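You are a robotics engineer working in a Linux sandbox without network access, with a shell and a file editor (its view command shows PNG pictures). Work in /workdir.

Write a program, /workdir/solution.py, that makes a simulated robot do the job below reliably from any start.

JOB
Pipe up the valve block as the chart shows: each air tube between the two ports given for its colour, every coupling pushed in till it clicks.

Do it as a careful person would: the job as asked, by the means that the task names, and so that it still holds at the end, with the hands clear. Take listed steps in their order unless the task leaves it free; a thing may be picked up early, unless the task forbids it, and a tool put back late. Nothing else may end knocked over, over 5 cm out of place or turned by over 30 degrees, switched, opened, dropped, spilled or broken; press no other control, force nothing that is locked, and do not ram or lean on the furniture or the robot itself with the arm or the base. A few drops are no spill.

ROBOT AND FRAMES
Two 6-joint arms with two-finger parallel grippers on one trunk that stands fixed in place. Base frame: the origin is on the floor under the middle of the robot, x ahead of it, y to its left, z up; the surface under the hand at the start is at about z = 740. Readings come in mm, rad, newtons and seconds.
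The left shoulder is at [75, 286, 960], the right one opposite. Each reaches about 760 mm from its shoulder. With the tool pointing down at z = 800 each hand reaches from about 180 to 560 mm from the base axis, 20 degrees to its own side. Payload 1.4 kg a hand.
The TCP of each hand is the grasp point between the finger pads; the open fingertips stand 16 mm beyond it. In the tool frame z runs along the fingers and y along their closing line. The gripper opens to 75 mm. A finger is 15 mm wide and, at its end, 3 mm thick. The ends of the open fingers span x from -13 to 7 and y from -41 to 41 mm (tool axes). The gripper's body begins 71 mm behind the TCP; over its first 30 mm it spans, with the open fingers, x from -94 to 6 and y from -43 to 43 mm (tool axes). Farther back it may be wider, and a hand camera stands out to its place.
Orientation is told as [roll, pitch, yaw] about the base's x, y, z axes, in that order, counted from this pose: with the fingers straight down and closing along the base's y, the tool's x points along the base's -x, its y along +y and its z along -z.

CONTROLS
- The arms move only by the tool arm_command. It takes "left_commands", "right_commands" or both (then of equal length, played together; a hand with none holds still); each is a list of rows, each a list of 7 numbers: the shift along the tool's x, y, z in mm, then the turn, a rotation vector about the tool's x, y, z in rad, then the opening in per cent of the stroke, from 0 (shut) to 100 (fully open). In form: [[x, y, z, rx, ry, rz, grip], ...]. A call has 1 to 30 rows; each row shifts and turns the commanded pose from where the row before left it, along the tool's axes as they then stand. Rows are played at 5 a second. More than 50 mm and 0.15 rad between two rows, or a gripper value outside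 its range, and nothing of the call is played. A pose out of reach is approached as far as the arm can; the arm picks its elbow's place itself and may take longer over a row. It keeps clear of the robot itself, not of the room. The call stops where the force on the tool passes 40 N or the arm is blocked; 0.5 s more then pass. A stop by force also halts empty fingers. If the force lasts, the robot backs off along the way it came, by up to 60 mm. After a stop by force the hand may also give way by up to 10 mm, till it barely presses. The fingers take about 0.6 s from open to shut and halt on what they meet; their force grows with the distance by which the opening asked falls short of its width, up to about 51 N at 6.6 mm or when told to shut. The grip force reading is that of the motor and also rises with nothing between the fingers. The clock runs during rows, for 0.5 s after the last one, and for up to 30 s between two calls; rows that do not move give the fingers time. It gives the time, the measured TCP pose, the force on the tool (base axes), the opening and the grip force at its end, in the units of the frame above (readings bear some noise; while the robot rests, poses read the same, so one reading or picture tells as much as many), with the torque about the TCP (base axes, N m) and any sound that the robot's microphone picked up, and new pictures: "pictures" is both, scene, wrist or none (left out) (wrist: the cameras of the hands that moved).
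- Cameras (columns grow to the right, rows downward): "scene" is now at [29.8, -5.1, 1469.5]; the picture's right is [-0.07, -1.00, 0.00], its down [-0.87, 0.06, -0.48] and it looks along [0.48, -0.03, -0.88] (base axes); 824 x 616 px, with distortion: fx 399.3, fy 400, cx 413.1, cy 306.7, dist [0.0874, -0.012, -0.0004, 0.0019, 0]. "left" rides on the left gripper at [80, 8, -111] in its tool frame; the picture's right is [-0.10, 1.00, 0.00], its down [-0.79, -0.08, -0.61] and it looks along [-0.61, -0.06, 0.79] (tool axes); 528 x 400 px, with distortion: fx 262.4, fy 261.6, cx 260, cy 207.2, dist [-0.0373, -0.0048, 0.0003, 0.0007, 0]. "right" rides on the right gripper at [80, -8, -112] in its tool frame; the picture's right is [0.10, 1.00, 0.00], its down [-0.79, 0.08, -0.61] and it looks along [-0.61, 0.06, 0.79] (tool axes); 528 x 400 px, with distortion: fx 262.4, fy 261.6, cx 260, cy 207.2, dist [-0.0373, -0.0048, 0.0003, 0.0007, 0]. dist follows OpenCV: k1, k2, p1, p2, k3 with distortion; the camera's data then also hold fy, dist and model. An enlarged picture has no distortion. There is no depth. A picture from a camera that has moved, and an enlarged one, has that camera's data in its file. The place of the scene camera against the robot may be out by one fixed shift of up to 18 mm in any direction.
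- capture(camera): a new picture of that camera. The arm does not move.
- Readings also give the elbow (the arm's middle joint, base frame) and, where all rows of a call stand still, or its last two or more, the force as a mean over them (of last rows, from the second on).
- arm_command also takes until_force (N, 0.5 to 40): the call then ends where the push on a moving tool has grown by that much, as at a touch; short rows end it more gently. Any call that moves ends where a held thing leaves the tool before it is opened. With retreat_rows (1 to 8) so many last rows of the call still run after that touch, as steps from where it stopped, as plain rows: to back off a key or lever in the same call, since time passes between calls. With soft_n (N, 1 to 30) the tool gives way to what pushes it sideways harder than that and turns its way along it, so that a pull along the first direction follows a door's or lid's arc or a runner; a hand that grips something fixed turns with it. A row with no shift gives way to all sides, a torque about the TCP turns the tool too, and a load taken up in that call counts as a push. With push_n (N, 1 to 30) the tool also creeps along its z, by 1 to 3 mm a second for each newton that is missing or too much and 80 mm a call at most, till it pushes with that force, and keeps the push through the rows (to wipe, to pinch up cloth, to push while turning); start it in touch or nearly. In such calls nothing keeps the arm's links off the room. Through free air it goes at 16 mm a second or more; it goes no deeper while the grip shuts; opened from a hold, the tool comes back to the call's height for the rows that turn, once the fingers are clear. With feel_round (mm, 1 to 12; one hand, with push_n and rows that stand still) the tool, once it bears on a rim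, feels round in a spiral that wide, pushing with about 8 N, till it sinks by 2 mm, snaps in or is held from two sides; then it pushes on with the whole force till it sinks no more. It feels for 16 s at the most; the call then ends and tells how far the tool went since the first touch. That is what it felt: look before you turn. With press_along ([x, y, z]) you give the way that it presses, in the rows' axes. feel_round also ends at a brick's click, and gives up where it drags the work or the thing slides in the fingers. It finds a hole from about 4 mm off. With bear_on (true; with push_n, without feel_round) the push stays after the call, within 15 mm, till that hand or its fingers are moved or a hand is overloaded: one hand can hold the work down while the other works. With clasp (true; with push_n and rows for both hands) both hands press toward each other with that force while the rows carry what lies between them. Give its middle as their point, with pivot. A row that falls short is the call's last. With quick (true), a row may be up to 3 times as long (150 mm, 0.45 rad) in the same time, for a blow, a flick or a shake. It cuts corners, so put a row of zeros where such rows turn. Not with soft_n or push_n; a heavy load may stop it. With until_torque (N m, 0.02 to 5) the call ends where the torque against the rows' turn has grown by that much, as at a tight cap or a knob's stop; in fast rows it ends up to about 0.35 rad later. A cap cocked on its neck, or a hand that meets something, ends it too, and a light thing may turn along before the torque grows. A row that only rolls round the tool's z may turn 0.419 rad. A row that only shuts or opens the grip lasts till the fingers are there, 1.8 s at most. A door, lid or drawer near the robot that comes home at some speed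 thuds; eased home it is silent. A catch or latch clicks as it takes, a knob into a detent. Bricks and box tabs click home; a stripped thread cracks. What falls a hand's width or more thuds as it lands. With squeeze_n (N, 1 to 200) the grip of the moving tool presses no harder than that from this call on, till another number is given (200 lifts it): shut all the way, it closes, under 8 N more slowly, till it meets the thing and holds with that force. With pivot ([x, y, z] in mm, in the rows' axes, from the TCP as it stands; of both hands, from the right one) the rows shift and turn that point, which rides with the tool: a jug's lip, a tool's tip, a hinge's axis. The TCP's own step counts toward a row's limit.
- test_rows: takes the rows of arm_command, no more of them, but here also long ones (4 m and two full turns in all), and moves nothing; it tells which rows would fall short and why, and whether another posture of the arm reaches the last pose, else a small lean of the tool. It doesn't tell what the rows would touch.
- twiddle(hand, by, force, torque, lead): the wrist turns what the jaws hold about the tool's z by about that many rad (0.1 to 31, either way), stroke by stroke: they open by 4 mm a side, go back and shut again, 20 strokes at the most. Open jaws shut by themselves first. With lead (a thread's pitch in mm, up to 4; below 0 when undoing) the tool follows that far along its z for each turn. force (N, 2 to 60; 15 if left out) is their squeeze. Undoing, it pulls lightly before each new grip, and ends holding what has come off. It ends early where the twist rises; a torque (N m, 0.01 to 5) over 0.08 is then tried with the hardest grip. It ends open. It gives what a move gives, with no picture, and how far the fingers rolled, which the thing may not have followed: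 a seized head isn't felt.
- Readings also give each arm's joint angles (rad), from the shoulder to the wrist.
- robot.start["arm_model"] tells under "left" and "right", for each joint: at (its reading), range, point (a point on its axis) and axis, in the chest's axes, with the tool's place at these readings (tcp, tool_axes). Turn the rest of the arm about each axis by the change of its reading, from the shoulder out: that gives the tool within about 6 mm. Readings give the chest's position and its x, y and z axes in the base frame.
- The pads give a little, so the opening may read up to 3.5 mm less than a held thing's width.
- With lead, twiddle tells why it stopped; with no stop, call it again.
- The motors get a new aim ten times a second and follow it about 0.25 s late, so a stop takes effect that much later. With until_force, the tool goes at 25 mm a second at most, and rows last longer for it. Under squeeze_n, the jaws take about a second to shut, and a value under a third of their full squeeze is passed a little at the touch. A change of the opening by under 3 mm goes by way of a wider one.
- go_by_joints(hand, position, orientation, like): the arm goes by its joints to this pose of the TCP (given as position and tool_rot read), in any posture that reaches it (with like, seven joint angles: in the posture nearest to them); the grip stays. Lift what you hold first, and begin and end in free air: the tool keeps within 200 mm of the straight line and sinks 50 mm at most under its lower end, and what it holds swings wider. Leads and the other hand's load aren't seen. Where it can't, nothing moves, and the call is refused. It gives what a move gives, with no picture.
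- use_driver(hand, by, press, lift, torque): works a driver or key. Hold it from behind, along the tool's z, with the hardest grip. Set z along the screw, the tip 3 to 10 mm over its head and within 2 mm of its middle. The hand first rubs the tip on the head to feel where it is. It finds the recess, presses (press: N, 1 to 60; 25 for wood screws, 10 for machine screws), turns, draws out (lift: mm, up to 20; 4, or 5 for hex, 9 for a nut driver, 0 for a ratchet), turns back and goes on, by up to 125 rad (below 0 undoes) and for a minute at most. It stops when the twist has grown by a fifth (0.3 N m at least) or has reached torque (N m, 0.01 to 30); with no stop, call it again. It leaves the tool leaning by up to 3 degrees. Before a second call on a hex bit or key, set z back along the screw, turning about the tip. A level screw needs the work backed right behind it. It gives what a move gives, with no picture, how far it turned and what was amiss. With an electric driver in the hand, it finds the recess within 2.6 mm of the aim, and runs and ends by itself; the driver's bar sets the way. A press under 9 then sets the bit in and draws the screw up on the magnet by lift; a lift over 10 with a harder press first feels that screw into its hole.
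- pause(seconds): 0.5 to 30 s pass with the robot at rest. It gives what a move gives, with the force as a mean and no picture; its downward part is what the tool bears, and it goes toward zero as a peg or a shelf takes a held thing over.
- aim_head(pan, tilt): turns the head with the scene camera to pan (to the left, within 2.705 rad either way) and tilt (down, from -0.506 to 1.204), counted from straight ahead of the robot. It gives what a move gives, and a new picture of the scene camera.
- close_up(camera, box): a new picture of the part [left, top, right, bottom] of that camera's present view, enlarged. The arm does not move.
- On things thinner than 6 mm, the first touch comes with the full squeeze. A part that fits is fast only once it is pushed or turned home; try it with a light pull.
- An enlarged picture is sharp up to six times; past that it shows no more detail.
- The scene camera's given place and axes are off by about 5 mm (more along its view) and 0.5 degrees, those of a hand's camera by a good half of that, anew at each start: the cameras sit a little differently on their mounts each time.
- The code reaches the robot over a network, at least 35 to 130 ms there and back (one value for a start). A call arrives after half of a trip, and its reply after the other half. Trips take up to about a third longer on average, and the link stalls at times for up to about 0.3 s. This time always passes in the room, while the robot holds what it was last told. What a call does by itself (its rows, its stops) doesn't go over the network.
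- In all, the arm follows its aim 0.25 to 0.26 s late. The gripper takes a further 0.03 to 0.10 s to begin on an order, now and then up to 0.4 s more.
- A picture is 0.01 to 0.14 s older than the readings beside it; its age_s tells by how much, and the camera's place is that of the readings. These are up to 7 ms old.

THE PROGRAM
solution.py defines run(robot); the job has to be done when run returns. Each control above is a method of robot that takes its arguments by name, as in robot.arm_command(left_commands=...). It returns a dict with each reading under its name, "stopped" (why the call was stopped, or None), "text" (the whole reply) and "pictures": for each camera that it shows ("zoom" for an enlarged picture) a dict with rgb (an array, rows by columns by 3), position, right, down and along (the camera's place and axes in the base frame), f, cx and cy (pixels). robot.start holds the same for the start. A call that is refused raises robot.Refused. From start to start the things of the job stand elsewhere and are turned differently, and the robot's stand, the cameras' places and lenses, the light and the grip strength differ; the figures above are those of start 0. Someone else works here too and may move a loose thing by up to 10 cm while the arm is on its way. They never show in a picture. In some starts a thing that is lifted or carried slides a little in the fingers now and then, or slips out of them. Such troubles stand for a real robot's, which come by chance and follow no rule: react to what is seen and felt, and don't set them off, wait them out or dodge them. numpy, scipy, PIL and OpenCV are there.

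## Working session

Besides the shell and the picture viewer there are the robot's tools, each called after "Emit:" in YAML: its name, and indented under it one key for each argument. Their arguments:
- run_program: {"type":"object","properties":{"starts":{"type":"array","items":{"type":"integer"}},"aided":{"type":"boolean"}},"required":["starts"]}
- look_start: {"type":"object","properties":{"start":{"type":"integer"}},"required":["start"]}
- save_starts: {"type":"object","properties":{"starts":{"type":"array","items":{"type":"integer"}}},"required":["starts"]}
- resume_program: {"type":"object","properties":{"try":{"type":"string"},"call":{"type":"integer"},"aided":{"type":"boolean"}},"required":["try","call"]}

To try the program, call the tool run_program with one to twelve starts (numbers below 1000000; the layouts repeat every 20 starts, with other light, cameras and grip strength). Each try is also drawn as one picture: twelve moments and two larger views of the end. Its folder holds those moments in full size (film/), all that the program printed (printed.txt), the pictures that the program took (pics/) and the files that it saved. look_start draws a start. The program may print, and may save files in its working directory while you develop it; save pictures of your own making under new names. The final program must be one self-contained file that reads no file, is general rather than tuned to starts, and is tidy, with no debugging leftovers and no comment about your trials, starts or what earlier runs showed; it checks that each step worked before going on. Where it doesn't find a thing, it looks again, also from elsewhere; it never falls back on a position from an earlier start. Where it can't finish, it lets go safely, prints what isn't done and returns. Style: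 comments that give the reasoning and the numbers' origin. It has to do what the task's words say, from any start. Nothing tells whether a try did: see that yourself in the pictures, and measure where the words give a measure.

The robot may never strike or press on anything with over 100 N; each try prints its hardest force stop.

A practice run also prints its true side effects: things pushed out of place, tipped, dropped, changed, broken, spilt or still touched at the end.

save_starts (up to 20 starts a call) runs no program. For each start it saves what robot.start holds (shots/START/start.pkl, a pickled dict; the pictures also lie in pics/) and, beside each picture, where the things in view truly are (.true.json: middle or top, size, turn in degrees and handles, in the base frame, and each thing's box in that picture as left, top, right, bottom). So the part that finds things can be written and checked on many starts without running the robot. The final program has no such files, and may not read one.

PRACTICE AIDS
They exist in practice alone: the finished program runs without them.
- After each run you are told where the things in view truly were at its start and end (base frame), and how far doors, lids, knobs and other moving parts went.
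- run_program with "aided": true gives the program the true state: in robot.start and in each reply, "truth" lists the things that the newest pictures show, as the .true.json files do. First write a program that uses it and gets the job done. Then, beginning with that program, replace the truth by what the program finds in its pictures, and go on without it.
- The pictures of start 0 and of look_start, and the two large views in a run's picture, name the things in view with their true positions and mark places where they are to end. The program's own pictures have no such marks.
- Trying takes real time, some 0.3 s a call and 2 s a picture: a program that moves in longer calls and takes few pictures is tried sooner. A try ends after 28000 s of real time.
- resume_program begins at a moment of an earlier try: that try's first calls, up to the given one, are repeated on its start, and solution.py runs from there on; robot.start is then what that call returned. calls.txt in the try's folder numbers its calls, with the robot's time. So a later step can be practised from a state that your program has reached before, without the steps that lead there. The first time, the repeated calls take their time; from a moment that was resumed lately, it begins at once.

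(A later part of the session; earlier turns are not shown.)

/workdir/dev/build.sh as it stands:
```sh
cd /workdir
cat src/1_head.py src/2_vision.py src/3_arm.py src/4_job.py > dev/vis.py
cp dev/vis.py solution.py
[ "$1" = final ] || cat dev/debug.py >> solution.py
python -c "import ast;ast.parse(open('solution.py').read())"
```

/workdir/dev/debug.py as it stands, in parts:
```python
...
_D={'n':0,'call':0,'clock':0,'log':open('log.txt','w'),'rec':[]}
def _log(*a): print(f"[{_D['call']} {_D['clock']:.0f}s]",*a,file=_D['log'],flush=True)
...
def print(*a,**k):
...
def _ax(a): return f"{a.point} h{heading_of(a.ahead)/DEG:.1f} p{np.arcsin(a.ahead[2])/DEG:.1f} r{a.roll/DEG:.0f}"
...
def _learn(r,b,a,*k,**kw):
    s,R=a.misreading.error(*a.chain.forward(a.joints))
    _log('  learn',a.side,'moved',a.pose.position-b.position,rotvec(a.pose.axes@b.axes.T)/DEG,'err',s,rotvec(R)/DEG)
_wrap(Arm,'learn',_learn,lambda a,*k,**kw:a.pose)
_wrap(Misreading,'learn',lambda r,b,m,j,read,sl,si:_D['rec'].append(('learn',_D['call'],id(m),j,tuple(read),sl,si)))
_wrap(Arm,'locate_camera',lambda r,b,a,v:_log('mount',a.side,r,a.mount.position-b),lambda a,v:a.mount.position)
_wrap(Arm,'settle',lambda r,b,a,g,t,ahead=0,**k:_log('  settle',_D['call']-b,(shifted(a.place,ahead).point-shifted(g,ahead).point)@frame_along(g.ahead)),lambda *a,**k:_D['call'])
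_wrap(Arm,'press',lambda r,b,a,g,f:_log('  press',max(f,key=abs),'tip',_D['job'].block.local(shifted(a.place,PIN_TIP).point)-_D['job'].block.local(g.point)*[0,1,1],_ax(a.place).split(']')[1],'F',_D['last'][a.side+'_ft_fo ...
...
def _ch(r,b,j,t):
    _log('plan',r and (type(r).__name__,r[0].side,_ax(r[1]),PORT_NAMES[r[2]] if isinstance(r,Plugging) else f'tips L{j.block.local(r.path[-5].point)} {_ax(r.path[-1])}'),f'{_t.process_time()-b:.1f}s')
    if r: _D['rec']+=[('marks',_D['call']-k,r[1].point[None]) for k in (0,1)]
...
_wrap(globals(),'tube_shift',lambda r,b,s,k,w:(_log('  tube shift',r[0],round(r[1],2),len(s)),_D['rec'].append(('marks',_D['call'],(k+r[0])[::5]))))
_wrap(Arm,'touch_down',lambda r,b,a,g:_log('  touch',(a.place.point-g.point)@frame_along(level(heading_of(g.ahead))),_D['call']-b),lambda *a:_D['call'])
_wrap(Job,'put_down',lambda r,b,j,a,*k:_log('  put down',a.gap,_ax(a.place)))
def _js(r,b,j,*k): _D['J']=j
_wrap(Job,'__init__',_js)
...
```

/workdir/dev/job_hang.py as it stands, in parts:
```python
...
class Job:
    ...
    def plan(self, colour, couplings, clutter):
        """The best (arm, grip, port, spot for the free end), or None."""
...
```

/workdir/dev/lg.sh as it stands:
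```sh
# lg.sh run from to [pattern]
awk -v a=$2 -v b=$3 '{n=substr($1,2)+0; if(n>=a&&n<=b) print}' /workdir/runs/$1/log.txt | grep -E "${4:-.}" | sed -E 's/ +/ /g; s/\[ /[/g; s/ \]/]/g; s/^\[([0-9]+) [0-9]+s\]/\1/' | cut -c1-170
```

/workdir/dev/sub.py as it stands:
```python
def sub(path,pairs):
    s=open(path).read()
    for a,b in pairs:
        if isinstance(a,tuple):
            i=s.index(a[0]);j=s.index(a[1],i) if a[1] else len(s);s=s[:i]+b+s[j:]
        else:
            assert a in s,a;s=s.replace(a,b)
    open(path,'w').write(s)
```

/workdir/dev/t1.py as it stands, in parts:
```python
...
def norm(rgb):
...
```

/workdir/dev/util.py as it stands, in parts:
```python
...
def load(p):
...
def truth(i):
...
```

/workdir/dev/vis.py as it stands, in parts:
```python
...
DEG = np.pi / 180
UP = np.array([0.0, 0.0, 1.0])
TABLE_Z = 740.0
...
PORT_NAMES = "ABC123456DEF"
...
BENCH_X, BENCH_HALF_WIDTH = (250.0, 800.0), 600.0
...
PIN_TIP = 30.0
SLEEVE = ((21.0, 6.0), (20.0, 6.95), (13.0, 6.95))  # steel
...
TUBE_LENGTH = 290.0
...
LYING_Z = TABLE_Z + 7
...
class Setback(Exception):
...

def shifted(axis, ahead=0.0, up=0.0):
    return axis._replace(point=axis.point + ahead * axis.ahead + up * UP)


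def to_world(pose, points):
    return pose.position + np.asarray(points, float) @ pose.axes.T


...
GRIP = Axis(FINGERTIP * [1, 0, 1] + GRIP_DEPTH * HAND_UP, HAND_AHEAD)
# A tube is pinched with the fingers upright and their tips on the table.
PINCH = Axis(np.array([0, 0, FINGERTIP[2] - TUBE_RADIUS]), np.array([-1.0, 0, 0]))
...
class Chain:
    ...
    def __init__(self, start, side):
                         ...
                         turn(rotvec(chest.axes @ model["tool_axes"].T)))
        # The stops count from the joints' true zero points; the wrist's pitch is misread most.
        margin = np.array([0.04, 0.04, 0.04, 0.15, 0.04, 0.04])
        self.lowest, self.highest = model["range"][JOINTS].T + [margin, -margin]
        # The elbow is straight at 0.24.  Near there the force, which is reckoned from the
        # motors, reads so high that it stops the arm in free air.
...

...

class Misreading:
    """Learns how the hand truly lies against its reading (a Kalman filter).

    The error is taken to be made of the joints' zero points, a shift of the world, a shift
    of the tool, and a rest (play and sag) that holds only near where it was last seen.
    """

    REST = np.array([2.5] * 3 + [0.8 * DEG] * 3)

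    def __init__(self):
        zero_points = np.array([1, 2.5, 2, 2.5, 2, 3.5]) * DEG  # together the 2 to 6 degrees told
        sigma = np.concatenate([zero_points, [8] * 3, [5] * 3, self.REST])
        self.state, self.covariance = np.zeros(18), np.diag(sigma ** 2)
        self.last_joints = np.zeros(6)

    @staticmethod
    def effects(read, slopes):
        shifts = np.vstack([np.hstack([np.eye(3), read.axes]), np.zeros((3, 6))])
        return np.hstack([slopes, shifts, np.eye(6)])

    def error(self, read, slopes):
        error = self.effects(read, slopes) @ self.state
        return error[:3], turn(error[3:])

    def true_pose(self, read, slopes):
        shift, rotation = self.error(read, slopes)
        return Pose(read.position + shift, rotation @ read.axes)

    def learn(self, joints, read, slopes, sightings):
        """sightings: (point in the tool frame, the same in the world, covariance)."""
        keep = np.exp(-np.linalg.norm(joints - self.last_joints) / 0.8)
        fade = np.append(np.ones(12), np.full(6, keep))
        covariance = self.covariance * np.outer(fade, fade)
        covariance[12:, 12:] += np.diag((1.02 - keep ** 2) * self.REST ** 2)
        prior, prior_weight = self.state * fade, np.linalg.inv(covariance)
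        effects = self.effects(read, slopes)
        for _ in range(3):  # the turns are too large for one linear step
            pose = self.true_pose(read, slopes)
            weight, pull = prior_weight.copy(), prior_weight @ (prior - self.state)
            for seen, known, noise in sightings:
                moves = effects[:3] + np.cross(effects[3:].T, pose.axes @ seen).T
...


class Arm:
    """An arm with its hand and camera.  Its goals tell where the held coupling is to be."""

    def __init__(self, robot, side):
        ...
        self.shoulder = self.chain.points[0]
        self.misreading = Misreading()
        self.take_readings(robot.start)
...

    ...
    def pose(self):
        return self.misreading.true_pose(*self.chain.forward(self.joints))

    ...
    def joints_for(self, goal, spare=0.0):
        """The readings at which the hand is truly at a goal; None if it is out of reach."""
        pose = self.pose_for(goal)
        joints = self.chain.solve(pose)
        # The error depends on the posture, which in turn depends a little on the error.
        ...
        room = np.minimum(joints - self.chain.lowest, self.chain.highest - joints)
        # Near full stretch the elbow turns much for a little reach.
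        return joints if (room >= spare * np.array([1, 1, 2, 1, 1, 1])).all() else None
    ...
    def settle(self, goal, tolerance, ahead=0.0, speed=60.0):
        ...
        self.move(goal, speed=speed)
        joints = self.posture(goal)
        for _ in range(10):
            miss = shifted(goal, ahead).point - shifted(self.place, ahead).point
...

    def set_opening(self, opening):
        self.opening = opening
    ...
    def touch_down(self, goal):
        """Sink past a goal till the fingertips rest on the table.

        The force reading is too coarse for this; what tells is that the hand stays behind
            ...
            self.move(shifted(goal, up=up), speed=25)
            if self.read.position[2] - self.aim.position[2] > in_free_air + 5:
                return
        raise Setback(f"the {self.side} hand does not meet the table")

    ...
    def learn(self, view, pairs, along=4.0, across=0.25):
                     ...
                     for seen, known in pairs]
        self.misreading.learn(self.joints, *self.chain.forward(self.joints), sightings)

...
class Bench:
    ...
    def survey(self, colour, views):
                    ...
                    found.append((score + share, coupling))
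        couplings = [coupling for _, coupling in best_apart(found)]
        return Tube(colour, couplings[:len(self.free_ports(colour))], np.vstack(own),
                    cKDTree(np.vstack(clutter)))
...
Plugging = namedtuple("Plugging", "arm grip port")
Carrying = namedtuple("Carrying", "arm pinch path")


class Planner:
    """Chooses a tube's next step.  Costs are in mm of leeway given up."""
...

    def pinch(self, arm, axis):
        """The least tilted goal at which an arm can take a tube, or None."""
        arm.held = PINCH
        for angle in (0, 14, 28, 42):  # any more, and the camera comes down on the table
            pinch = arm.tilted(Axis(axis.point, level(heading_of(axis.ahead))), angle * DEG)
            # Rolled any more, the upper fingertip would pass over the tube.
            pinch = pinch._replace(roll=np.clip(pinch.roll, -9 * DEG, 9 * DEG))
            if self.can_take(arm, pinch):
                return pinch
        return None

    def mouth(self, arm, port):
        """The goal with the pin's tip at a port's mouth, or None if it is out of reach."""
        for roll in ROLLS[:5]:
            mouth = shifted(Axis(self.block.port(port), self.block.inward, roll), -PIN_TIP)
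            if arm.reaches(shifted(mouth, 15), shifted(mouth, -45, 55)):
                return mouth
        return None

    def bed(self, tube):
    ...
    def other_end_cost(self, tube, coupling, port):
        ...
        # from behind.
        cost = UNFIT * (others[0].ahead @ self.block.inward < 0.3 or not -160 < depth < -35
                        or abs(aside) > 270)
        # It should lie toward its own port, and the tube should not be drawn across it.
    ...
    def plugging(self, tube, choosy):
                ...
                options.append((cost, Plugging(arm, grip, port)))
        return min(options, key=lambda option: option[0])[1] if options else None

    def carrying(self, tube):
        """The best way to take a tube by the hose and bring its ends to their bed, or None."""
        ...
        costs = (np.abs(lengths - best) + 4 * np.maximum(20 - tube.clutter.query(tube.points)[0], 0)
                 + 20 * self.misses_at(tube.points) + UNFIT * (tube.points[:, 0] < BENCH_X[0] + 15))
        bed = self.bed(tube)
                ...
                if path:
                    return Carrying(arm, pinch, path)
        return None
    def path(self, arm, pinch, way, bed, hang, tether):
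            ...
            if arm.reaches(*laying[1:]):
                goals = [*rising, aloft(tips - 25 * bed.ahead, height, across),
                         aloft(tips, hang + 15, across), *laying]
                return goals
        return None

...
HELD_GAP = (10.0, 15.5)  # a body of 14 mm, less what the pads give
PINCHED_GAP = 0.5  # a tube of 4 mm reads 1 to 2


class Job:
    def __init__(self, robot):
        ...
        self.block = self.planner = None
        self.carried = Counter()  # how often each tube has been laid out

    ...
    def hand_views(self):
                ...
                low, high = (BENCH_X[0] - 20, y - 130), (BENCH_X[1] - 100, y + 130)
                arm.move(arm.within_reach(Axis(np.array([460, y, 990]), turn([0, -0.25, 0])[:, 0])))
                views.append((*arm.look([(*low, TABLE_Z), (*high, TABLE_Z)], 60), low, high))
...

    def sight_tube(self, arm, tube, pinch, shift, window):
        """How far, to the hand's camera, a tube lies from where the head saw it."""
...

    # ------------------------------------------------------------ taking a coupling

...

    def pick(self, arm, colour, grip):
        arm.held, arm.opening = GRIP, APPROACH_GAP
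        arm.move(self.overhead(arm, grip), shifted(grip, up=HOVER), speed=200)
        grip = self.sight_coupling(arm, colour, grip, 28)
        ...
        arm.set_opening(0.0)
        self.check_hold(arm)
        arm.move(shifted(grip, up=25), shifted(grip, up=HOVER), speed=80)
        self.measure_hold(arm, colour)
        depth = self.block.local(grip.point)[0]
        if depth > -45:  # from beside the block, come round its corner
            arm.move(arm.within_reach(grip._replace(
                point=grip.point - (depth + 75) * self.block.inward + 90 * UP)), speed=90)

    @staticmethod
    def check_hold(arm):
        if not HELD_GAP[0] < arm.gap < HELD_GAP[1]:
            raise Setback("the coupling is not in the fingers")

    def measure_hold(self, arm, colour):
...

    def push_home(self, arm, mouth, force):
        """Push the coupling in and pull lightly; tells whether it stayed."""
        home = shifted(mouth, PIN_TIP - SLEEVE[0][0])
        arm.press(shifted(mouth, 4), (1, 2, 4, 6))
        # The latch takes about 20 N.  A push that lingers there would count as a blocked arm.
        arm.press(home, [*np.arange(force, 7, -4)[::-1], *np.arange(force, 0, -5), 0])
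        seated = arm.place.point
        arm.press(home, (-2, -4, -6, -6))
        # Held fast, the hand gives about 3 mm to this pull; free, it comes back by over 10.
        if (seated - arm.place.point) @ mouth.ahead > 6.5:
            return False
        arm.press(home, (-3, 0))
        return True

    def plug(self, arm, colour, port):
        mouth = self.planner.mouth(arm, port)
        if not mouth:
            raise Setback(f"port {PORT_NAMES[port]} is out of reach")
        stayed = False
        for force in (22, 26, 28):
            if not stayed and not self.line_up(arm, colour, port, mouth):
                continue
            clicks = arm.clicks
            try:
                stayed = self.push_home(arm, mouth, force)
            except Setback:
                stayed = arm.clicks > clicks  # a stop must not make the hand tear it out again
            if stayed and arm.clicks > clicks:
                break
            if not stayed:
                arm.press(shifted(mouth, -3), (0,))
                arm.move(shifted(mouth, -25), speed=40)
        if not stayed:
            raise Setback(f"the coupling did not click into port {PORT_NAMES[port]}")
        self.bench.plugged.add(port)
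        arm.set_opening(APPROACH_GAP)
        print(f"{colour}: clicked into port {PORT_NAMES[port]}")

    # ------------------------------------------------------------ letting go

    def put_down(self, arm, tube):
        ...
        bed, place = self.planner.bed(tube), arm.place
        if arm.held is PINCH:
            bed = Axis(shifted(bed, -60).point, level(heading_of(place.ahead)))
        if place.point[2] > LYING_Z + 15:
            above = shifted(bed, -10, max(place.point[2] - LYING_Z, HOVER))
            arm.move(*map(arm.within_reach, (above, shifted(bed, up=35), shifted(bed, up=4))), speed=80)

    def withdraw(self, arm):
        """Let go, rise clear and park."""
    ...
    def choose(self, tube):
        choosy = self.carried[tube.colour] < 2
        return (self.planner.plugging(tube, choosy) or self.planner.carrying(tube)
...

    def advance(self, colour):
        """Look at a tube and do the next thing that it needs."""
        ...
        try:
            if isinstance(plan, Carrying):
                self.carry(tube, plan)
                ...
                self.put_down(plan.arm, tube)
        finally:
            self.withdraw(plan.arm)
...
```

View /tmp/a.png

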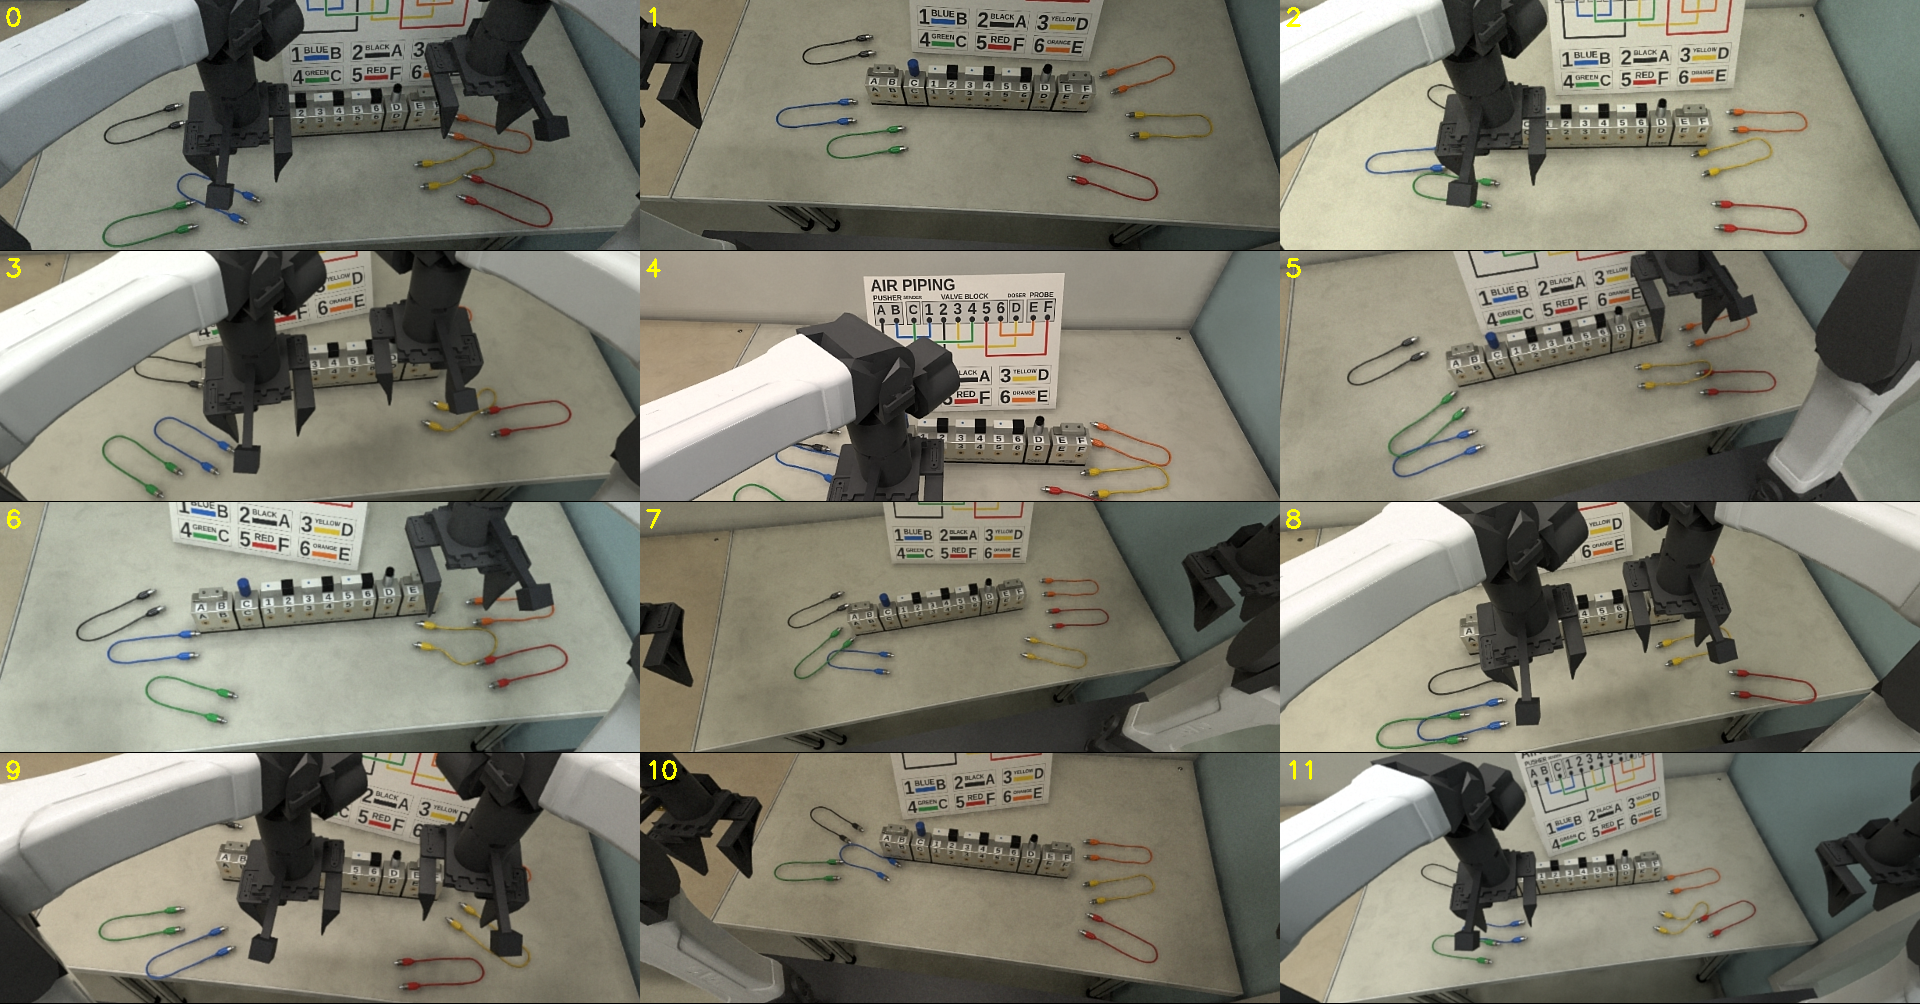

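```bash
cd /workdir && cat > /tmp/e.py <<'E'
import sys;sys.path.insert(0,'dev')
from sub import sub
sub('src/3_arm.py',[
(("        # The stops count from the joints' true","        # The elbow is straight"),
'''        self.lowest, self.highest = model["range"][JOINTS].T + [[0.04], [-0.04]]
'''),
(("class Misreading:","class Arm:"),
'''class Misreading:
    """Learns how the hand truly lies against its reading (a Kalman filter).

    The error is taken to be made of the joints' zero points, a shift of the world, a shift
    of the tool, and a rest (play and sag) that holds only near where it was last seen.
    """

    REST = np.array([2.5] * 3 + [0.8 * DEG] * 3)

    def __init__(self, chain):
        self.chain = chain
        zero_points = np.array([1.5, 2.5, 2, 4, 2.5, 3.5]) * DEG  # the wrist is misread most
        root = np.diag(np.concatenate([zero_points, [8] * 3, [5] * 3, self.REST]))
        # The fingertips are out by far less than such angles make of the arm's length, so in
        # the middle of the reach the world's shift must be making up for them.
        middle = Pose(chain.points[0] * [1, 1, 0] + [400, 0, TABLE_Z + 60], TOOL_DOWN)
        root[6:9, :6] = -chain.forward(chain.solve(middle))[1][:3] * zero_points
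        self.state, self.covariance = np.zeros(18), root @ root.T
        self.last_joints = np.zeros(6)

    @property
    def zero_points(self):
        return self.state[:6]

    def true_pose(self, joints):
        world, tool, shift, twist = self.state[6:].reshape(4, 3)
        pose = self.chain.forward(joints + self.zero_points)[0]
        return Pose(to_world(pose, tool) + world + shift, turn(twist) @ pose.axes)

    def readings_at(self, pose):
        """The joint readings at which the hand truly has a pose, or None."""
        world, tool, shift, twist = self.state[6:].reshape(4, 3)
        axes = turn(-twist) @ pose.axes
        joints = self.chain.solve(Pose(pose.position - axes @ tool - world - shift, axes))
        return None if joints is None else joints - self.zero_points

    def learn(self, joints, sightings):
        """sightings: (point in the tool frame, the same in the world, covariance)."""
        keep = np.exp(-np.linalg.norm(joints - self.last_joints) / 0.8)
        fade = np.append(np.ones(12), np.full(6, keep))
        covariance = self.covariance * np.outer(fade, fade)
        covariance[12:, 12:] += np.diag((1.02 - keep ** 2) * self.REST ** 2)
        prior, prior_weight = self.state * fade, np.linalg.inv(covariance)
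        for _ in range(4):  # the turns are too large for one linear step
            pose = self.true_pose(joints)
            shifts = np.vstack([np.hstack([np.eye(3), pose.axes]), np.zeros((3, 6))])
            slopes = self.chain.forward(joints + self.zero_points)[1]
            effects = np.hstack([slopes, shifts, np.eye(6)])
            weight, pull = prior_weight.copy(), prior_weight @ (prior - self.state)
            for seen, known, noise in sightings:
                moves = effects[:3] + np.cross(effects[3:].T, pose.axes @ seen).T
                weight += moves.T @ np.linalg.solve(noise, moves)
                pull += moves.T @ np.linalg.solve(noise, known - to_world(pose, seen))
            self.state = self.state + np.linalg.solve(weight, pull)
        self.covariance, self.last_joints = np.linalg.inv(weight), joints


'''),
("Misreading()","Misreading(self.chain)"),
("self.misreading.true_pose(*self.chain.forward(self.joints))","self.misreading.true_pose(self.joints)"),
(("        pose = self.pose_for(goal)\n        joints = self.chain.solve(pose)","        # Near full stretch"),
'''        joints = self.misreading.readings_at(self.pose_for(goal))
        if joints is None:
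            return None
        # The controller keeps the readings within their range, the stops the true angles.
        angles = np.array([joints, joints + self.misreading.zero_points])
        room = np.minimum(angles - self.chain.lowest, self.chain.highest - angles)
'''),
("self.misreading.learn(self.joints, *self.chain.forward(self.joints), sightings)","self.misreading.learn(self.joints, sightings)"),
])
E
python /tmp/e.py && sh dev/build.sh && cat > /tmp/t.py <<'E'
import sys;sys.path.insert(0,'dev')
from util import *
import vis as S
# replay the recorded sightings through the new filter: size of the surprises
for run,i in (('021_start10',10),('021_start3',3),('021_start1',1)):
    rec=pickle.load(open(f'runs/{run}/rec.pkl','rb'));st=pickle.load(open(f'shots/{i}/start.pkl','rb'))
    L=[r for r in rec if r[0]=='learn'];ids=list(dict.fromkeys(r[2] for r in L))
    for side,k in zip(('left','right'),ids):
        m=S.Misreading(S.Chain(st,side));out=[];last=-99
        far=m.chain.solve(S.Pose(np.array([660,400*(1 if side=='left' else -1),755.]),S.turn([0,-.7,0])@S.TOOL_DOWN));F=[]
        for n,r in enumerate([r for r in L if r[2]==k]):
            b=m.true_pose(r[3]);m.learn(r[3],r[6]);a=m.true_pose(r[3])
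            if r[1]-last>12 or n<3: out.append(round(float(np.linalg.norm(a.position-b.position)),1))
            last=r[1];F.append(m.true_pose(far).position-m.chain.forward(far)[0].position)
        print(run,side,out,'\n   q',m.state[:6]/S.DEG,'w',m.state[6:9],'t',m.state[9:12],'far',F[2],F[-1])
print(far,m.chain.lowest,m.chain.highest)
E
python /tmp/t.py; grep -h -E "touch|opening 0" runs/021_start10/log.txt | grep -A1 touch | grep -v '^--' | sed -E 's/ +/ /g' | paste - - | cut -c1-150
```

```text
021_start10 left [33.2, 4.6, 6.4, 3.3, 2.3, 2.2, 0.3] 
   q [-0.82 -0.09  0.77  7.74 -0.75  0.96] w [36.03 -6.08 -5.65] t [-0.65  1.82  0.68] far [ -1.21  -3.07 -23.8 ] [  2.76  -6.13 -22.49]
021_start10 right [5.8, 3.8, 1.9, 1.7, 2.0, 2.6, 0.7, 2.0, 1.1] 
   q [ 0.37  0.4   0.35 -0.4  -0.76  2.46] w [ 7.55 -7.99  4.6 ] t [-0.26 -0.82  0.1 ] far [ 2.76 -4.79  0.25] [7.24 0.02 0.39]
021_start3 left [8.1, 2.1, 0.7, 1.0, 2.4, 1.2, 2.0, 1.1] 
   q [ 0.13  0.28  0.46  0.09 -0.01  1.14] w [ 4.65 -6.37  3.46] t [-0.23 -2.59 -0.05] far [-1.87 -7.05 -3.21] [  0.86 -12.65  -1.63]
021_start3 right [23.6, 1.9, 1.2, 2.7, 1.8, 1.7, 1.1, 3.6] 
   q [0.74 0.32 1.01 2.84 0.49 4.93] w [ 20.62 -14.29   4.09] t [-0.34 -1.52  0.24] far [ 2.34 -7.3  -8.3 ] [  4.55  -2.48 -10.27]
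021_start1 left [10.0, 5.4, 1.1, 2.2, 1.9, 1.5, 1.0, 2.0, 0.6] 
   q [-0.26  0.58  0.08  0.27 -2.07  0.08] w [ 1.68 -4.36  3.9 ] t [ 0.1  -1.87 -0.18] far [-2.57 -8.4  -2.59] [ -1.51 -10.97  -2.61]
021_start1 right [11.5, 6.2, 2.3, 1.6, 3.7, 3.0, 1.3, 1.3, 1.4, 0.8] 
   q [-0.48  0.38  0.19 -2.11 -2.96  6.51] w [ -7.2  -17.54   4.04] t [ 0.29 -2.4  -0.88] far [ -1.66 -13.16   6.86] [ -1.87 -13.72   5.06]
[-0.19  1.13  1.1   0.21  1.45 -0.14] [-2.54 -1.5   0.58 -1.5   0.07 -2.02] [2.98 2.02 3.01 1.5  3.07 2.02]
[51 53s] touch [ 2.5 2.5 -19.7] 10	[52 54s] opening 0.0 2.4 [386.1 575.9 722.5] h12.6 p0.8 r-1
[149 169s] touch [ 0.8 -0.1 -2.1] 7	[150 171s] opening 0.0 1.9 [ 503.6 -398.5 739.8] h19.1 p0.4 r0
[247 289s] touch [ 2.7 2.3 -12.7] 9	[248 291s] opening 0.0 1.6 [491.9 419.5 729.4] h-10.5 p0.6 r1
[306 368s] touch [ 0.9 0.6 -10.7] 8	[307 369s] opening 0.0 1.9 [296.7 259.5 731.4] h-42.1 p0.4 r1
[361 432s] touch [-0.5 -0.3 2.6] 5	[362 434s] opening 0.0 0.4 [ 589.2 -400.9 743.8] h2.6 p27.2 r-6
[380 456s] touch [ 1.1 -1.6 3.2] 6	[381 457s] opening 0.0 1.4 [ 603.6 -397.8 743.8] h34.1 p21.4 r-9
[477 575s] touch [ 2.3 3.1 17.3] 2	[478 577s] opening 0.0 0.0 [634.8 538.5 753. ] h-32.2 p27.6 r9
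[508 623s] touch [-1.5 3.1 -3.3] 6	[509 625s] opening 0.0 2.3 [640.2 507. 737.2] h-92.4 p-18.5 r9
[532 668s] touch [ 2.2 -0. -7.3] 7	[533 669s] opening 0.0 2.6 [288.7 337.7 733.6] h-1.9 p0.6 r-2
[562 719s] touch [-3.6 8.4 -8.9] 7	[563 720s] opening 0.0 0.0 [301.1 410.8 732.7] h-87.7 p-1.0 r-0
[653 823s] touch [-2.4 2.1 3.5] 5	[654 825s] opening 0.0 0.0 [266.7 420.4 745.7] h-33.7 p-2.6 r-0
```

```bash
cd /workdir && sh dev/lg.sh 021_start1 745 768; sh dev/lg.sh 021_start1 708 718; grep -h -A1 "survey" runs/021_start1/log.txt | grep -B1 Carrying | sed -E 's/ +/ /g' | cut -c1-150 | head -8
```

```text
749 settle 5 [0.5 0.4 -0.4]
751 press 6 tip [2.9 -2.7 1.4] h-0.1 p-0.0 r0 F [-6.6, -0.4, -3.2] 12.2
752 press 22 tip [5.6 -0.4 -0.3] h0.6 p-0.1 r0 F [-2.2, -0.3, 1.6] 12.2
753 press -6 tip [3.1 1.3 -1.3] h0.7 p-1.2 r0 F [1.9, -0.6, 2.8] 12.2
754 press -3 tip [5.7 -1.8 0.4] h0.3 p-0.6 r0 F [0.1, 1.1, -1.3] 12.2
755 press 6 tip [7.1 -2.4 0.5] h-0.1 p0.4 r0 F [-8.1, -1.4, -0.8] 12.2
756 press 26 tip [5.6 -0.9 -0.3] h0.5 p-0.1 r0 F [-4.3, -0.6, 1.9] 12.2
757 press -6 tip [3.2 0.8 -1.2] h0.7 p-1.0 r0 F [2.9, -0.4, 1.8] 12.2
758 press -3 tip [5.1 -0. 0.1] h0.3 p-0.7 r0 F [-0.9, -0.5, 0.6] 12.2
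759 press 6 tip [7.1 -1.9 1.1] h-0.2 p0.1 r0 F [-6.2, -0.5, -3.2] 12.2
760 HEARD None STOP stopped in row 8 (right hand): the arm was blocked; the commanded pose is now the measured one
761 press 0 tip [2. -1.2 0.1] h0.0 p1.7 r0 F [-2.6, -0.3, 2.4] 12.2
762 ## orange: the coupling did not click into port E
763 put down 12.2 [426.6 -246.6 766.1] h27.4 p8.5 r1
764 opening 26.0 26.4 [427.2 -250.2 765.8] h26.8 p8.2 r0
768 survey orange ['[431. -235.5 747.] h-33.5 p-0.1 r0 L[-53.6 -228.6]'] 431
768 plan ('Carrying', 'right', '[373.3 -191. 742.] h-42.5 p0.0 r0', 'tips L[-67.8 -169.3 68.5] [334.9 -214.4 768.] h-65.0 p-0.0 r0') 0.3s
710 settle 10 [-0.3 -0. 0.3]
712 press 6 tip [4.4 -0.7 1.2] h0.1 p0.5 r0 F [-9.4, -1.3, 1.8] 12.3
713 HEARD snap STOP None
713 press 22 tip [8.1 2.1 0.3] h0.4 p0.3 r0 F [-3.5, -0.2, 0.8] 12.3
714 press -6 tip [6.1 2.7 -0.9] h0.5 p-0.2 r1 F [3.7, 0.8, 2.5] 12.3
715 press -3 tip [8.3 1.3 0.3] h0.2 p0.2 r0 F [-0.4, -0.1, 2.6] 12.3
716 opening 26.0 26.2 [463.2 -225.9 781.3] h0.1 p0.2 r0
716 ## red: clicked into port F
[34 35s] survey green ['[371.7 167.2 747. ] h-78.5 p-0.4 r0 L[-112.6 174. ]', '[420.5 176.7 747. ] h-79.2 p-0.3 r0 L[-63.8 183.5]'] 556
[34 35s] plan ('Carrying', 'left', '[370.4 309.3 742. ] h11.7 p0.0 r0', 'tips L[-47.8 45.8 161.4] [268.6 117.2 768. ] h65.0 p-0.0 r0') 0.7s
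--
[123 144s] survey yellow ['[ 430.9 -363.8 747. ] h94.2 p-0.0 r0 L[ -53.8 -357. ]', '[ 481.3 -361.8 747. ] h94.7 p0.0 r0 L[ -3.4 -355. ]'] 592
[123 144s] plan ('Carrying', 'right', '[ 464. -503. 742.] h0.7 p0.0 r0', 'tips L[-47.8 -65.8 159.4] [ 270.6 -150.2 768. ] h-65.0 p-0.0 r0') 0.9s
--
[261 306s] survey blue ['[484.6 294.1 747. ] h-81.9 p-0.1 r0 L[ 0.4 300.9]', '[435.3 287. 747. ] h-82.2 p-0.1 r0 L[-48.9 293.8]'] 731
[261 306s] plan ('Carrying', 'left', '[438.6 431.2 742. ] h8.7 p0.0 r0', 'tips L[-47.8 185.8 159.3] [270.4 256.3 768. ] h65.0 p-0.0 r0') 0.9s
```

```bash
cd /workdir && cat > /tmp/e.py <<'E'
import sys;sys.path.insert(0,'dev')
from sub import sub
sub('src/1_head.py',[
(("def shifted(","def to_world"),'''def shifted(axis, ahead=0.0, up=0.0, by=0.0):
    return axis._replace(point=axis.point + ahead * axis.ahead + up * UP + by)


'''),
])
sub('src/3_arm.py',[
("# A tube is pinched with",'''# With the fingers upright a coupling can be taken whichever way it points, to turn it round.
UPRIGHT_GRIPS = [Axis(np.array([0, 0, FINGERTIP[2] - GRIP_DEPTH]), np.array([way, 0, 0.0]))
                 for way in (-1, 1)]
# A tube is pinched with'''),
(("        joints = self.posture(goal)\n        for _ in range(10):","    def set_opening"),
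'''        joints, lag = self.posture(goal), self.lag
        for gain in np.linspace(0.75, 0.5, 14):
            miss = shifted(goal, ahead).point - shifted(self.place, ahead).point
            miss = np.linalg.norm(miss @ frame_along(goal.ahead) * [0.5, 1, 1])
            if miss < tolerance:
                return
            # The limit keeps the push light should the hand be lying on something.
            self.lag = np.clip(self.lag + gain * (joints - self.joints), lag - 0.06, lag + 0.06)
            self.play([joints + self.lag])
        if miss > tolerance + 4:
            self.lag = lag
            raise Setback(f"something is in the {self.side} hand's way")

'''),
('''Sink past a goal till the fingertips rest on the table.
''','''Sink past a goal till the fingertips rest on the table; tells how high that seems.
'''),
('''in_free_air + 5:
                return
''','''in_free_air + 5:
                return to_world(self.pose, np.vstack(finger_solids(self.gap)))[:, 2].min()
'''),
])
sub('src/4_job.py',[
('''        couplings = [coupling for _, coupling in best_apart(found)]
''','''        # Dark things round the bench can pass for a black coupling, but not near its other end.
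        couplings = [coupling for _, coupling in best_apart(found)
                     if coupling.point[0] > BENCH_X[0] and abs(self.block.local(coupling.point)[1]) < 540]
        ends = [self.tether(colour), *(coupling.point for coupling in couplings)]
        end = next((end for end in ends if end is not None), None)
        couplings = [each for each in couplings if np.linalg.norm(each.point - end) < TUBE_LENGTH + 40]
'''),
('''Carrying = namedtuple("Carrying", "arm pinch path")
''','''Turning = namedtuple("Turning", "arm grip held rest")
Carrying = namedtuple("Carrying", "arm grip rising laying")
'''),
(("    def pinch(self, arm, axis):","    def mouth("),'''    def pinch(self, arm, axis):
        """The most upright goal at which an arm can take a tube, or None."""
        arm.held = PINCH
        heading = heading_of(axis.ahead)
        # Tilted sideways, the upper fingertip would pass over the tube.  It is better to
        # stand askew to the tube, which the closing fingers then turn their way.
        to_radial = (heading_of(axis.point - arm.shoulder) - heading + np.pi) % (2 * np.pi) - np.pi
        for tilt in np.array([0, 14, 28, 42]) * DEG:  # any more brings the camera to the table
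            for skew in np.arange(0, 41, 10) * DEG:
                ahead = level(heading + np.clip(to_radial, -skew, skew))
                pinch = arm.tilted(Axis(axis.point, ahead), tilt)
                if abs(pinch.roll) < 7 * DEG:
                    break
            pinch = pinch._replace(roll=np.clip(pinch.roll, -3 * DEG, 3 * DEG))
            if self.can_take(arm, pinch):
                return pinch
        return None

'''),
('''(others[0].ahead @ self.block.inward < 0.3 or not -160 < depth < -35
                        or abs(aside) > 270)''','''(others[0].ahead @ self.block.inward < 0.68 or not -135 < depth < -35
                        or abs(aside) > 270)'''),
("    def carrying(self, tube):",'''    def turning(self, tube):
        """The best way to set an end down where a hand can take it from behind, or None."""
        bed, options = self.bed(tube), []
        for coupling, arm, held in product(tube.couplings, self.arms, UPRIGHT_GRIPS):
            arm.held = held
            if self.misses_at(coupling.point) > 2 or not self.can_take(arm, coupling):
                continue
            for angle in np.arange(-60, 61, 15) * DEG:
                rest = shifted(Axis(bed.point, turn(angle * UP) @ self.block.inward), -15)
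                if self.can_take(arm, rest):
                    # Turned the long way round, the tube would get a curl.
                    twist = abs(arm.posture(rest)[5] - arm.posture(coupling)[5])
                    options.append((2 * abs(angle) + twist, Turning(arm, coupling, held, rest)))
        return cheapest(options)

    def carrying(self, tube):'''),
("        return min(options, key=lambda option: option[0])[1] if options else None\n","        return cheapest(options)\n"),
("class Planner:",'''def cheapest(options):
    return min(options, key=lambda option: option[0])[1] if options else None


class Planner:'''),
("                 + 20 * self.misses_at(tube.points) +","                 + 20 * (self.misses_at(tube.points) // 2) +"),
("Carrying(arm, pinch, path)","Carrying(arm, pinch, *path)"),
('''                goals = [*rising, aloft(tips - 25 * bed.ahead, height, across),
                         aloft(tips, hang + 15, across), *laying]
                return goals
''','''                return ([*rising, aloft(tips - 25 * bed.ahead, height, across)],
                        [aloft(tips, hang + 15, across), *laying])
'''),
("PINCHED_GAP = 0.5  # a tube of 4 mm reads 1 to 2\n",'''# This opening holds the 4 mm tube with some 15 N.  The full squeeze would drive the thin
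# fingertips into it, so that it clings to them afterwards.
PINCH_OPENING = 1.2
'''),
("        self.carried = Counter()  # how often each tube has been laid out","        self.moves = Counter()  # how often each tube has been moved since it was last plugged"),
("Axis(np.array([460, y, 990]), turn([0, -0.25, 0])[:, 0])","Axis(np.array([360, y, 990]), level(0))"),
(("    def sight_tube(","    # ------------------------------------------------------------ taking"),'''    def sight_tube(self, arm, tube, point, shift, window):
        """Refine, within a window, how far a tube lies from where the head saw it."""
        view, fingers = arm.look(point + shift, window + 45)
        view.origin = view.origin - shift
        half = window + 35
        seen = tube_points(view, tube.colour, point[:2] - half, point[:2] + half, fingers)
        more, share = tube_shift(seen, tube.points, window) if len(seen) > 15 else (0, 0)
        if share < 0.4:
            raise Setback("the tube is not where it was seen")
        return shift + more

    def pinch_tube(self, arm, tube, pinch):
        arm.held, arm.opening = PINCH, APPROACH_GAP
        # From back along the fingers the camera has the spot in view however they are tilted.
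        fingers = arm.pose_for(pinch).axes[:, 2]
        arm.move(arm.within_reach(shifted(pinch, by=fingers * (TRAVEL_Z - TABLE_Z) / fingers[2])),
                 speed=200)
        shift, misjudged = self.sight_tube(arm, tube, pinch.point, np.zeros(3), 36), 0
        for _ in range(3):
            arm.move(shifted(pinch, up=55, by=shift), speed=100)
            shift = self.sight_tube(arm, tube, pinch.point, shift, 15 + abs(misjudged))
            arm.settle(shifted(pinch, up=30, by=shift), 2.0)
            misjudged = arm.touch_down(shifted(pinch, by=shift)) - TABLE_Z - shift[2]
            shift[2] += misjudged
            # A wrong height misplaces the tube along the line of sight, the more so the
            # flatter that is.
            sight = to_world(arm.pose, arm.mount.position) + 55 * UP - arm.place.point
            if abs(misjudged) * np.hypot(*sight[:2]) / sight[2] < 7:
                break
        arm.set_opening(PINCH_OPENING)

    def carry(self, tube, plan):
        """Lift a tube by the hose and lay it in front of its ports."""
        arm = plan.arm
        self.pinch_tube(arm, tube, plan.grip)
        for goals in ([shifted(arm.place, up=35)], plan.rising, plan.laying):
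            if not arm.holding:
                raise Setback("the tube is not in the fingers")
            arm.move(*map(arm.within_reach, goals), speed=90)
        arm.set_opening(APPROACH_GAP)

'''),
(("    def pick(self","        arm.move(self.overhead(arm, grip)"),'''    def pick(self, arm, colour, grip, held):
        arm.held, arm.opening = held, APPROACH_GAP
'''),
(("        self.measure_hold(arm, colour)\n        depth =","    @staticmethod\n    def check_hold"),'''        self.check_hold(arm)
        depth = self.block.local(grip.point)[0]
        if depth > -45:  # from beside the block, come round its corner
            arm.move(arm.within_reach(shifted(grip, up=90, by=-(depth + 75) * self.block.inward)),
                     speed=90)

    @staticmethod
    def lower(arm, rest):
        """Bring what the hand holds down to a place on the table."""
        heights = max(arm.place.point[2] - rest.point[2], HOVER), 35, 3
        arm.move(*(arm.within_reach(shifted(rest, up=up)) for up in heights), speed=80)

'''),
(("    def push_home(","    # ------------------------------------------------------------ letting"),'''    def push_home(self, arm, mouth, force):
        """Push the coupling in and pull on it; tells whether it is latched."""
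        home, clicks = shifted(mouth, PIN_TIP - SLEEVE[0][0]), arm.clicks
        try:
            arm.press(shifted(mouth, 4), (1, 2, 4, 6))
            # The latch takes about 20 N.  A push that lingers there counts as a blocked arm.
            arm.press(home, [*np.arange(force, 7, -4)[::-1], *np.arange(force, 0, -5), 0])
            seated = arm.place.point
            # The seal alone stands the light pull, so without a click it takes a harder one.
            pull = 6 if arm.clicks > clicks else 18
            arm.press(home, -pull * np.array([1, 2, 3, 3]) / 3)
            # Held fast, the hand gives 0.5 mm to the newton; free, it gives about 2.
            if (seated - arm.place.point) @ mouth.ahead > 3.5 + 0.6 * pull:
                return False
            arm.press(home, (-pull / 2, 0))
            return True
        except Setback:
            return arm.clicks > clicks  # a stop must not make the hand tear it out again

    def plug(self, arm, colour, port):
        self.measure_hold(arm, colour)
        mouth = self.planner.mouth(arm, port)
        if not mouth:
            raise Setback(f"port {PORT_NAMES[port]} is out of reach")
        for force in (22, 26):
            if not self.line_up(arm, colour, port, mouth):
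                continue
            if self.push_home(arm, mouth, force):
                self.bench.plugged.add(port)
                print(f"{colour}: clicked into port {PORT_NAMES[port]}")
                arm.set_opening(APPROACH_GAP)
                return
            arm.move(shifted(mouth, -25), speed=40)
        raise Setback(f"the coupling did not click into port {PORT_NAMES[port]}")

'''),
(("        if arm.held is PINCH:\n            bed","    def withdraw"),'''        if place.point[2] > LYING_Z + 15:
            point = shifted(bed, -60 if arm.held is PINCH else -10).point
            self.lower(arm, Axis(point, level(heading_of(place.ahead))))

'''),
(("        choosy = self.carried","    def advance"),'''        """The next step for a tube.  Where the usual remedy has failed twice, the other is tried."""
        choosy = self.moves[tube.colour] < 2
        remedies = [self.planner.carrying, self.planner.turning]
        if choosy != (self.bench.tether(tube.colour) is None):
            remedies.reverse()
        return (self.planner.plugging(tube, choosy) or remedies[0](tube) or remedies[1](tube)
                or self.planner.plugging(tube, False))

'''),
(("            if isinstance(plan, Carrying):","        finally:"),'''            if isinstance(plan, Plugging):
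                self.pick(plan.arm, colour, plan.grip, GRIP)
                self.plug(plan.arm, colour, plan.port)
            elif isinstance(plan, Turning):
                self.pick(plan.arm, colour, plan.grip, plan.held)
                self.lower(plan.arm, plan.rest)
            else:
                self.carry(tube, plan)
            self.moves[colour] = 0 if isinstance(plan, Plugging) else self.moves[colour] + 1
        except Setback as setback:
            print(f"{colour}: {setback}")
            self.planner.misses.append(plan.grip.point)
            if plan.arm.holding:
                self.put_down(plan.arm, tube)
'''),
])
sub('src/3_arm.py',[("    @property\n    def pose(self):",'''    @property
    def holding(self):
        """Whether something keeps the fingers from their aim; empty, they get within 0.4 mm."""
        return self.gap > self.opening + 0.7

    @property
    def pose(self):''')])
sub('dev/debug.py',[
("    s,R=a.misreading.error(*a.chain.forward(a.joints))\n","    s,R=a.pose.position-a.read.position,a.pose.axes@a.read.axes.T\n"),
("lambda r,b,m,j,read,sl,si:_D['rec'].append(('learn',_D['call'],id(m),j,tuple(read),sl,si))","lambda r,b,m,j,si:_D['rec'].append(('learn',_D['call'],id(m),j,None,None,si))"),
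("f'tips L{j.block.local(r.path[-5].point)} {_ax(r.path[-1])}'","_ax(r.rest) if isinstance(r,Turning) else f'tips L{j.block.local(r.laying[0].point)} {_ax(r.laying[-1])}'"),
("@frame_along(g.ahead)),lambda *a,**k:_D['call'])","@frame_along(g.ahead),'lag',(a.lag*1e3).round().astype(int)),lambda *a,**k:_D['call'])"),
("_log('  touch',","_log('  touch',round(r-TABLE_Z,1),"),
("def _js(","""def _pl(a,ps):
    b=_D['call']
    try: _play(a,ps)
    finally: _D['rec'].append(('play',_D['call'],a.side,np.array(ps[-1]),a.joints,a.lag,_D['last'].get(a.side+'_ft_force'),a.gap,tuple(a.place)))
_play=Arm.play;Arm.play=_pl
def _js("""),
])
E
python /tmp/e.py && sh dev/build.sh && cat > dev/reach.py <<'E'
from util import *
import vis as S,types
class R: pass
for i in range(20):
    r=R();r.start=pickle.load(open(f'shots/{i}/start.pkl','rb'))
    arms=[S.Arm(r,s) for s in ('left','right')]
    T=truth(i)
    if i==0: print([t['name'] for t in json.load(open(f'shots/1/pics/000_scene.true.json'))['things']])
    b=S.Bench(r);b.clearance=lambda p:99;b.block=None;P=S.Planner(b,arms);o=[]
    for c,arm in (('black',arms[0]),('orange',arms[1])):
        C=[t for t in T if c in t['name']]
        if len(C)<2: o.append('?');continue
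        h=(C[0]['yaw']+90)*S.DEG;p=np.mean([t['centre'] for t in C],0)-147*S.level(h);p[2]=742
        g=[P.pinch(arm,S.Axis(p,S.level(h+w*np.pi/2))) for w in (1,-1) if S.level(h+w*np.pi/2)[0]>0][0]
        tan=(h/S.DEG)%180-90
        o.append(f'{p[:2].round()} t{tan:.0f} '+(f'h{S.heading_of(g.ahead)/S.DEG:.0f} p{np.arcsin(g.ahead[2])/S.DEG:.0f} r{g.roll/S.DEG:.0f}' if g else 'NONE'))
    print(i,*o,sep=' | ')
E
python dev/reach.py
```

```text
['blue air tube', 'blue coupling', 'blue coupling', 'black air tube', 'black coupling', 'black coupling', 'yellow air tube', 'yellow coupling', 'yellow coupling', 'green air tube', 'green coupling', 'green coupling', 'red air tube', 'red coupling', 'red coupling', 'orange air tube']
0 | [512. 428.] t18 h18 p14 r-1 | ?
1 | [608. 423.] t16 h16 p28 r-2 | ?
2 | ? | [ 598. -460.] t-1 h-10 p28 r-3
3 | [585. 352.] t-17 h-18 p13 r3 | ?
4 | [622. 461.] t-13 h6 p28 r3 | ?
5 | [563. 418.] t20 h20 p14 r-2 | ?
6 | [505. 426.] t26 h26 p0 r0 | ?
7 | [556. 368.] t21 h21 p14 r-3 | ?
8 | [424. 274.] t6 h6 p0 r0 | ?
9 | [681. 448.] t-4 h3 p42 r3 | ?
10 | [616. 532.] t-27 h10 p41 r3 | ?
11 | ? | [ 537. -412.] t8 h9 p13 r-3
12 | [500. 377.] t-2 h-2 p0 r0 | ?
13 | [621. 399.] t2 h1 p28 r3 | ?
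14 | [603. 498.] t-9 h10 p28 r3 | ?
15 | [550. 498.] t0 h8 p27 r3 | ?
16 | [444. 365.] t29 h29 p0 r0 | ?
17 | [663. 457.] t-17 h12 p42 r1 | ?
18 | [533. 419.] t16 h16 p14 r-0 | ?
19 | [550. 436.] t-4 h-5 p13 r3 | ?
```

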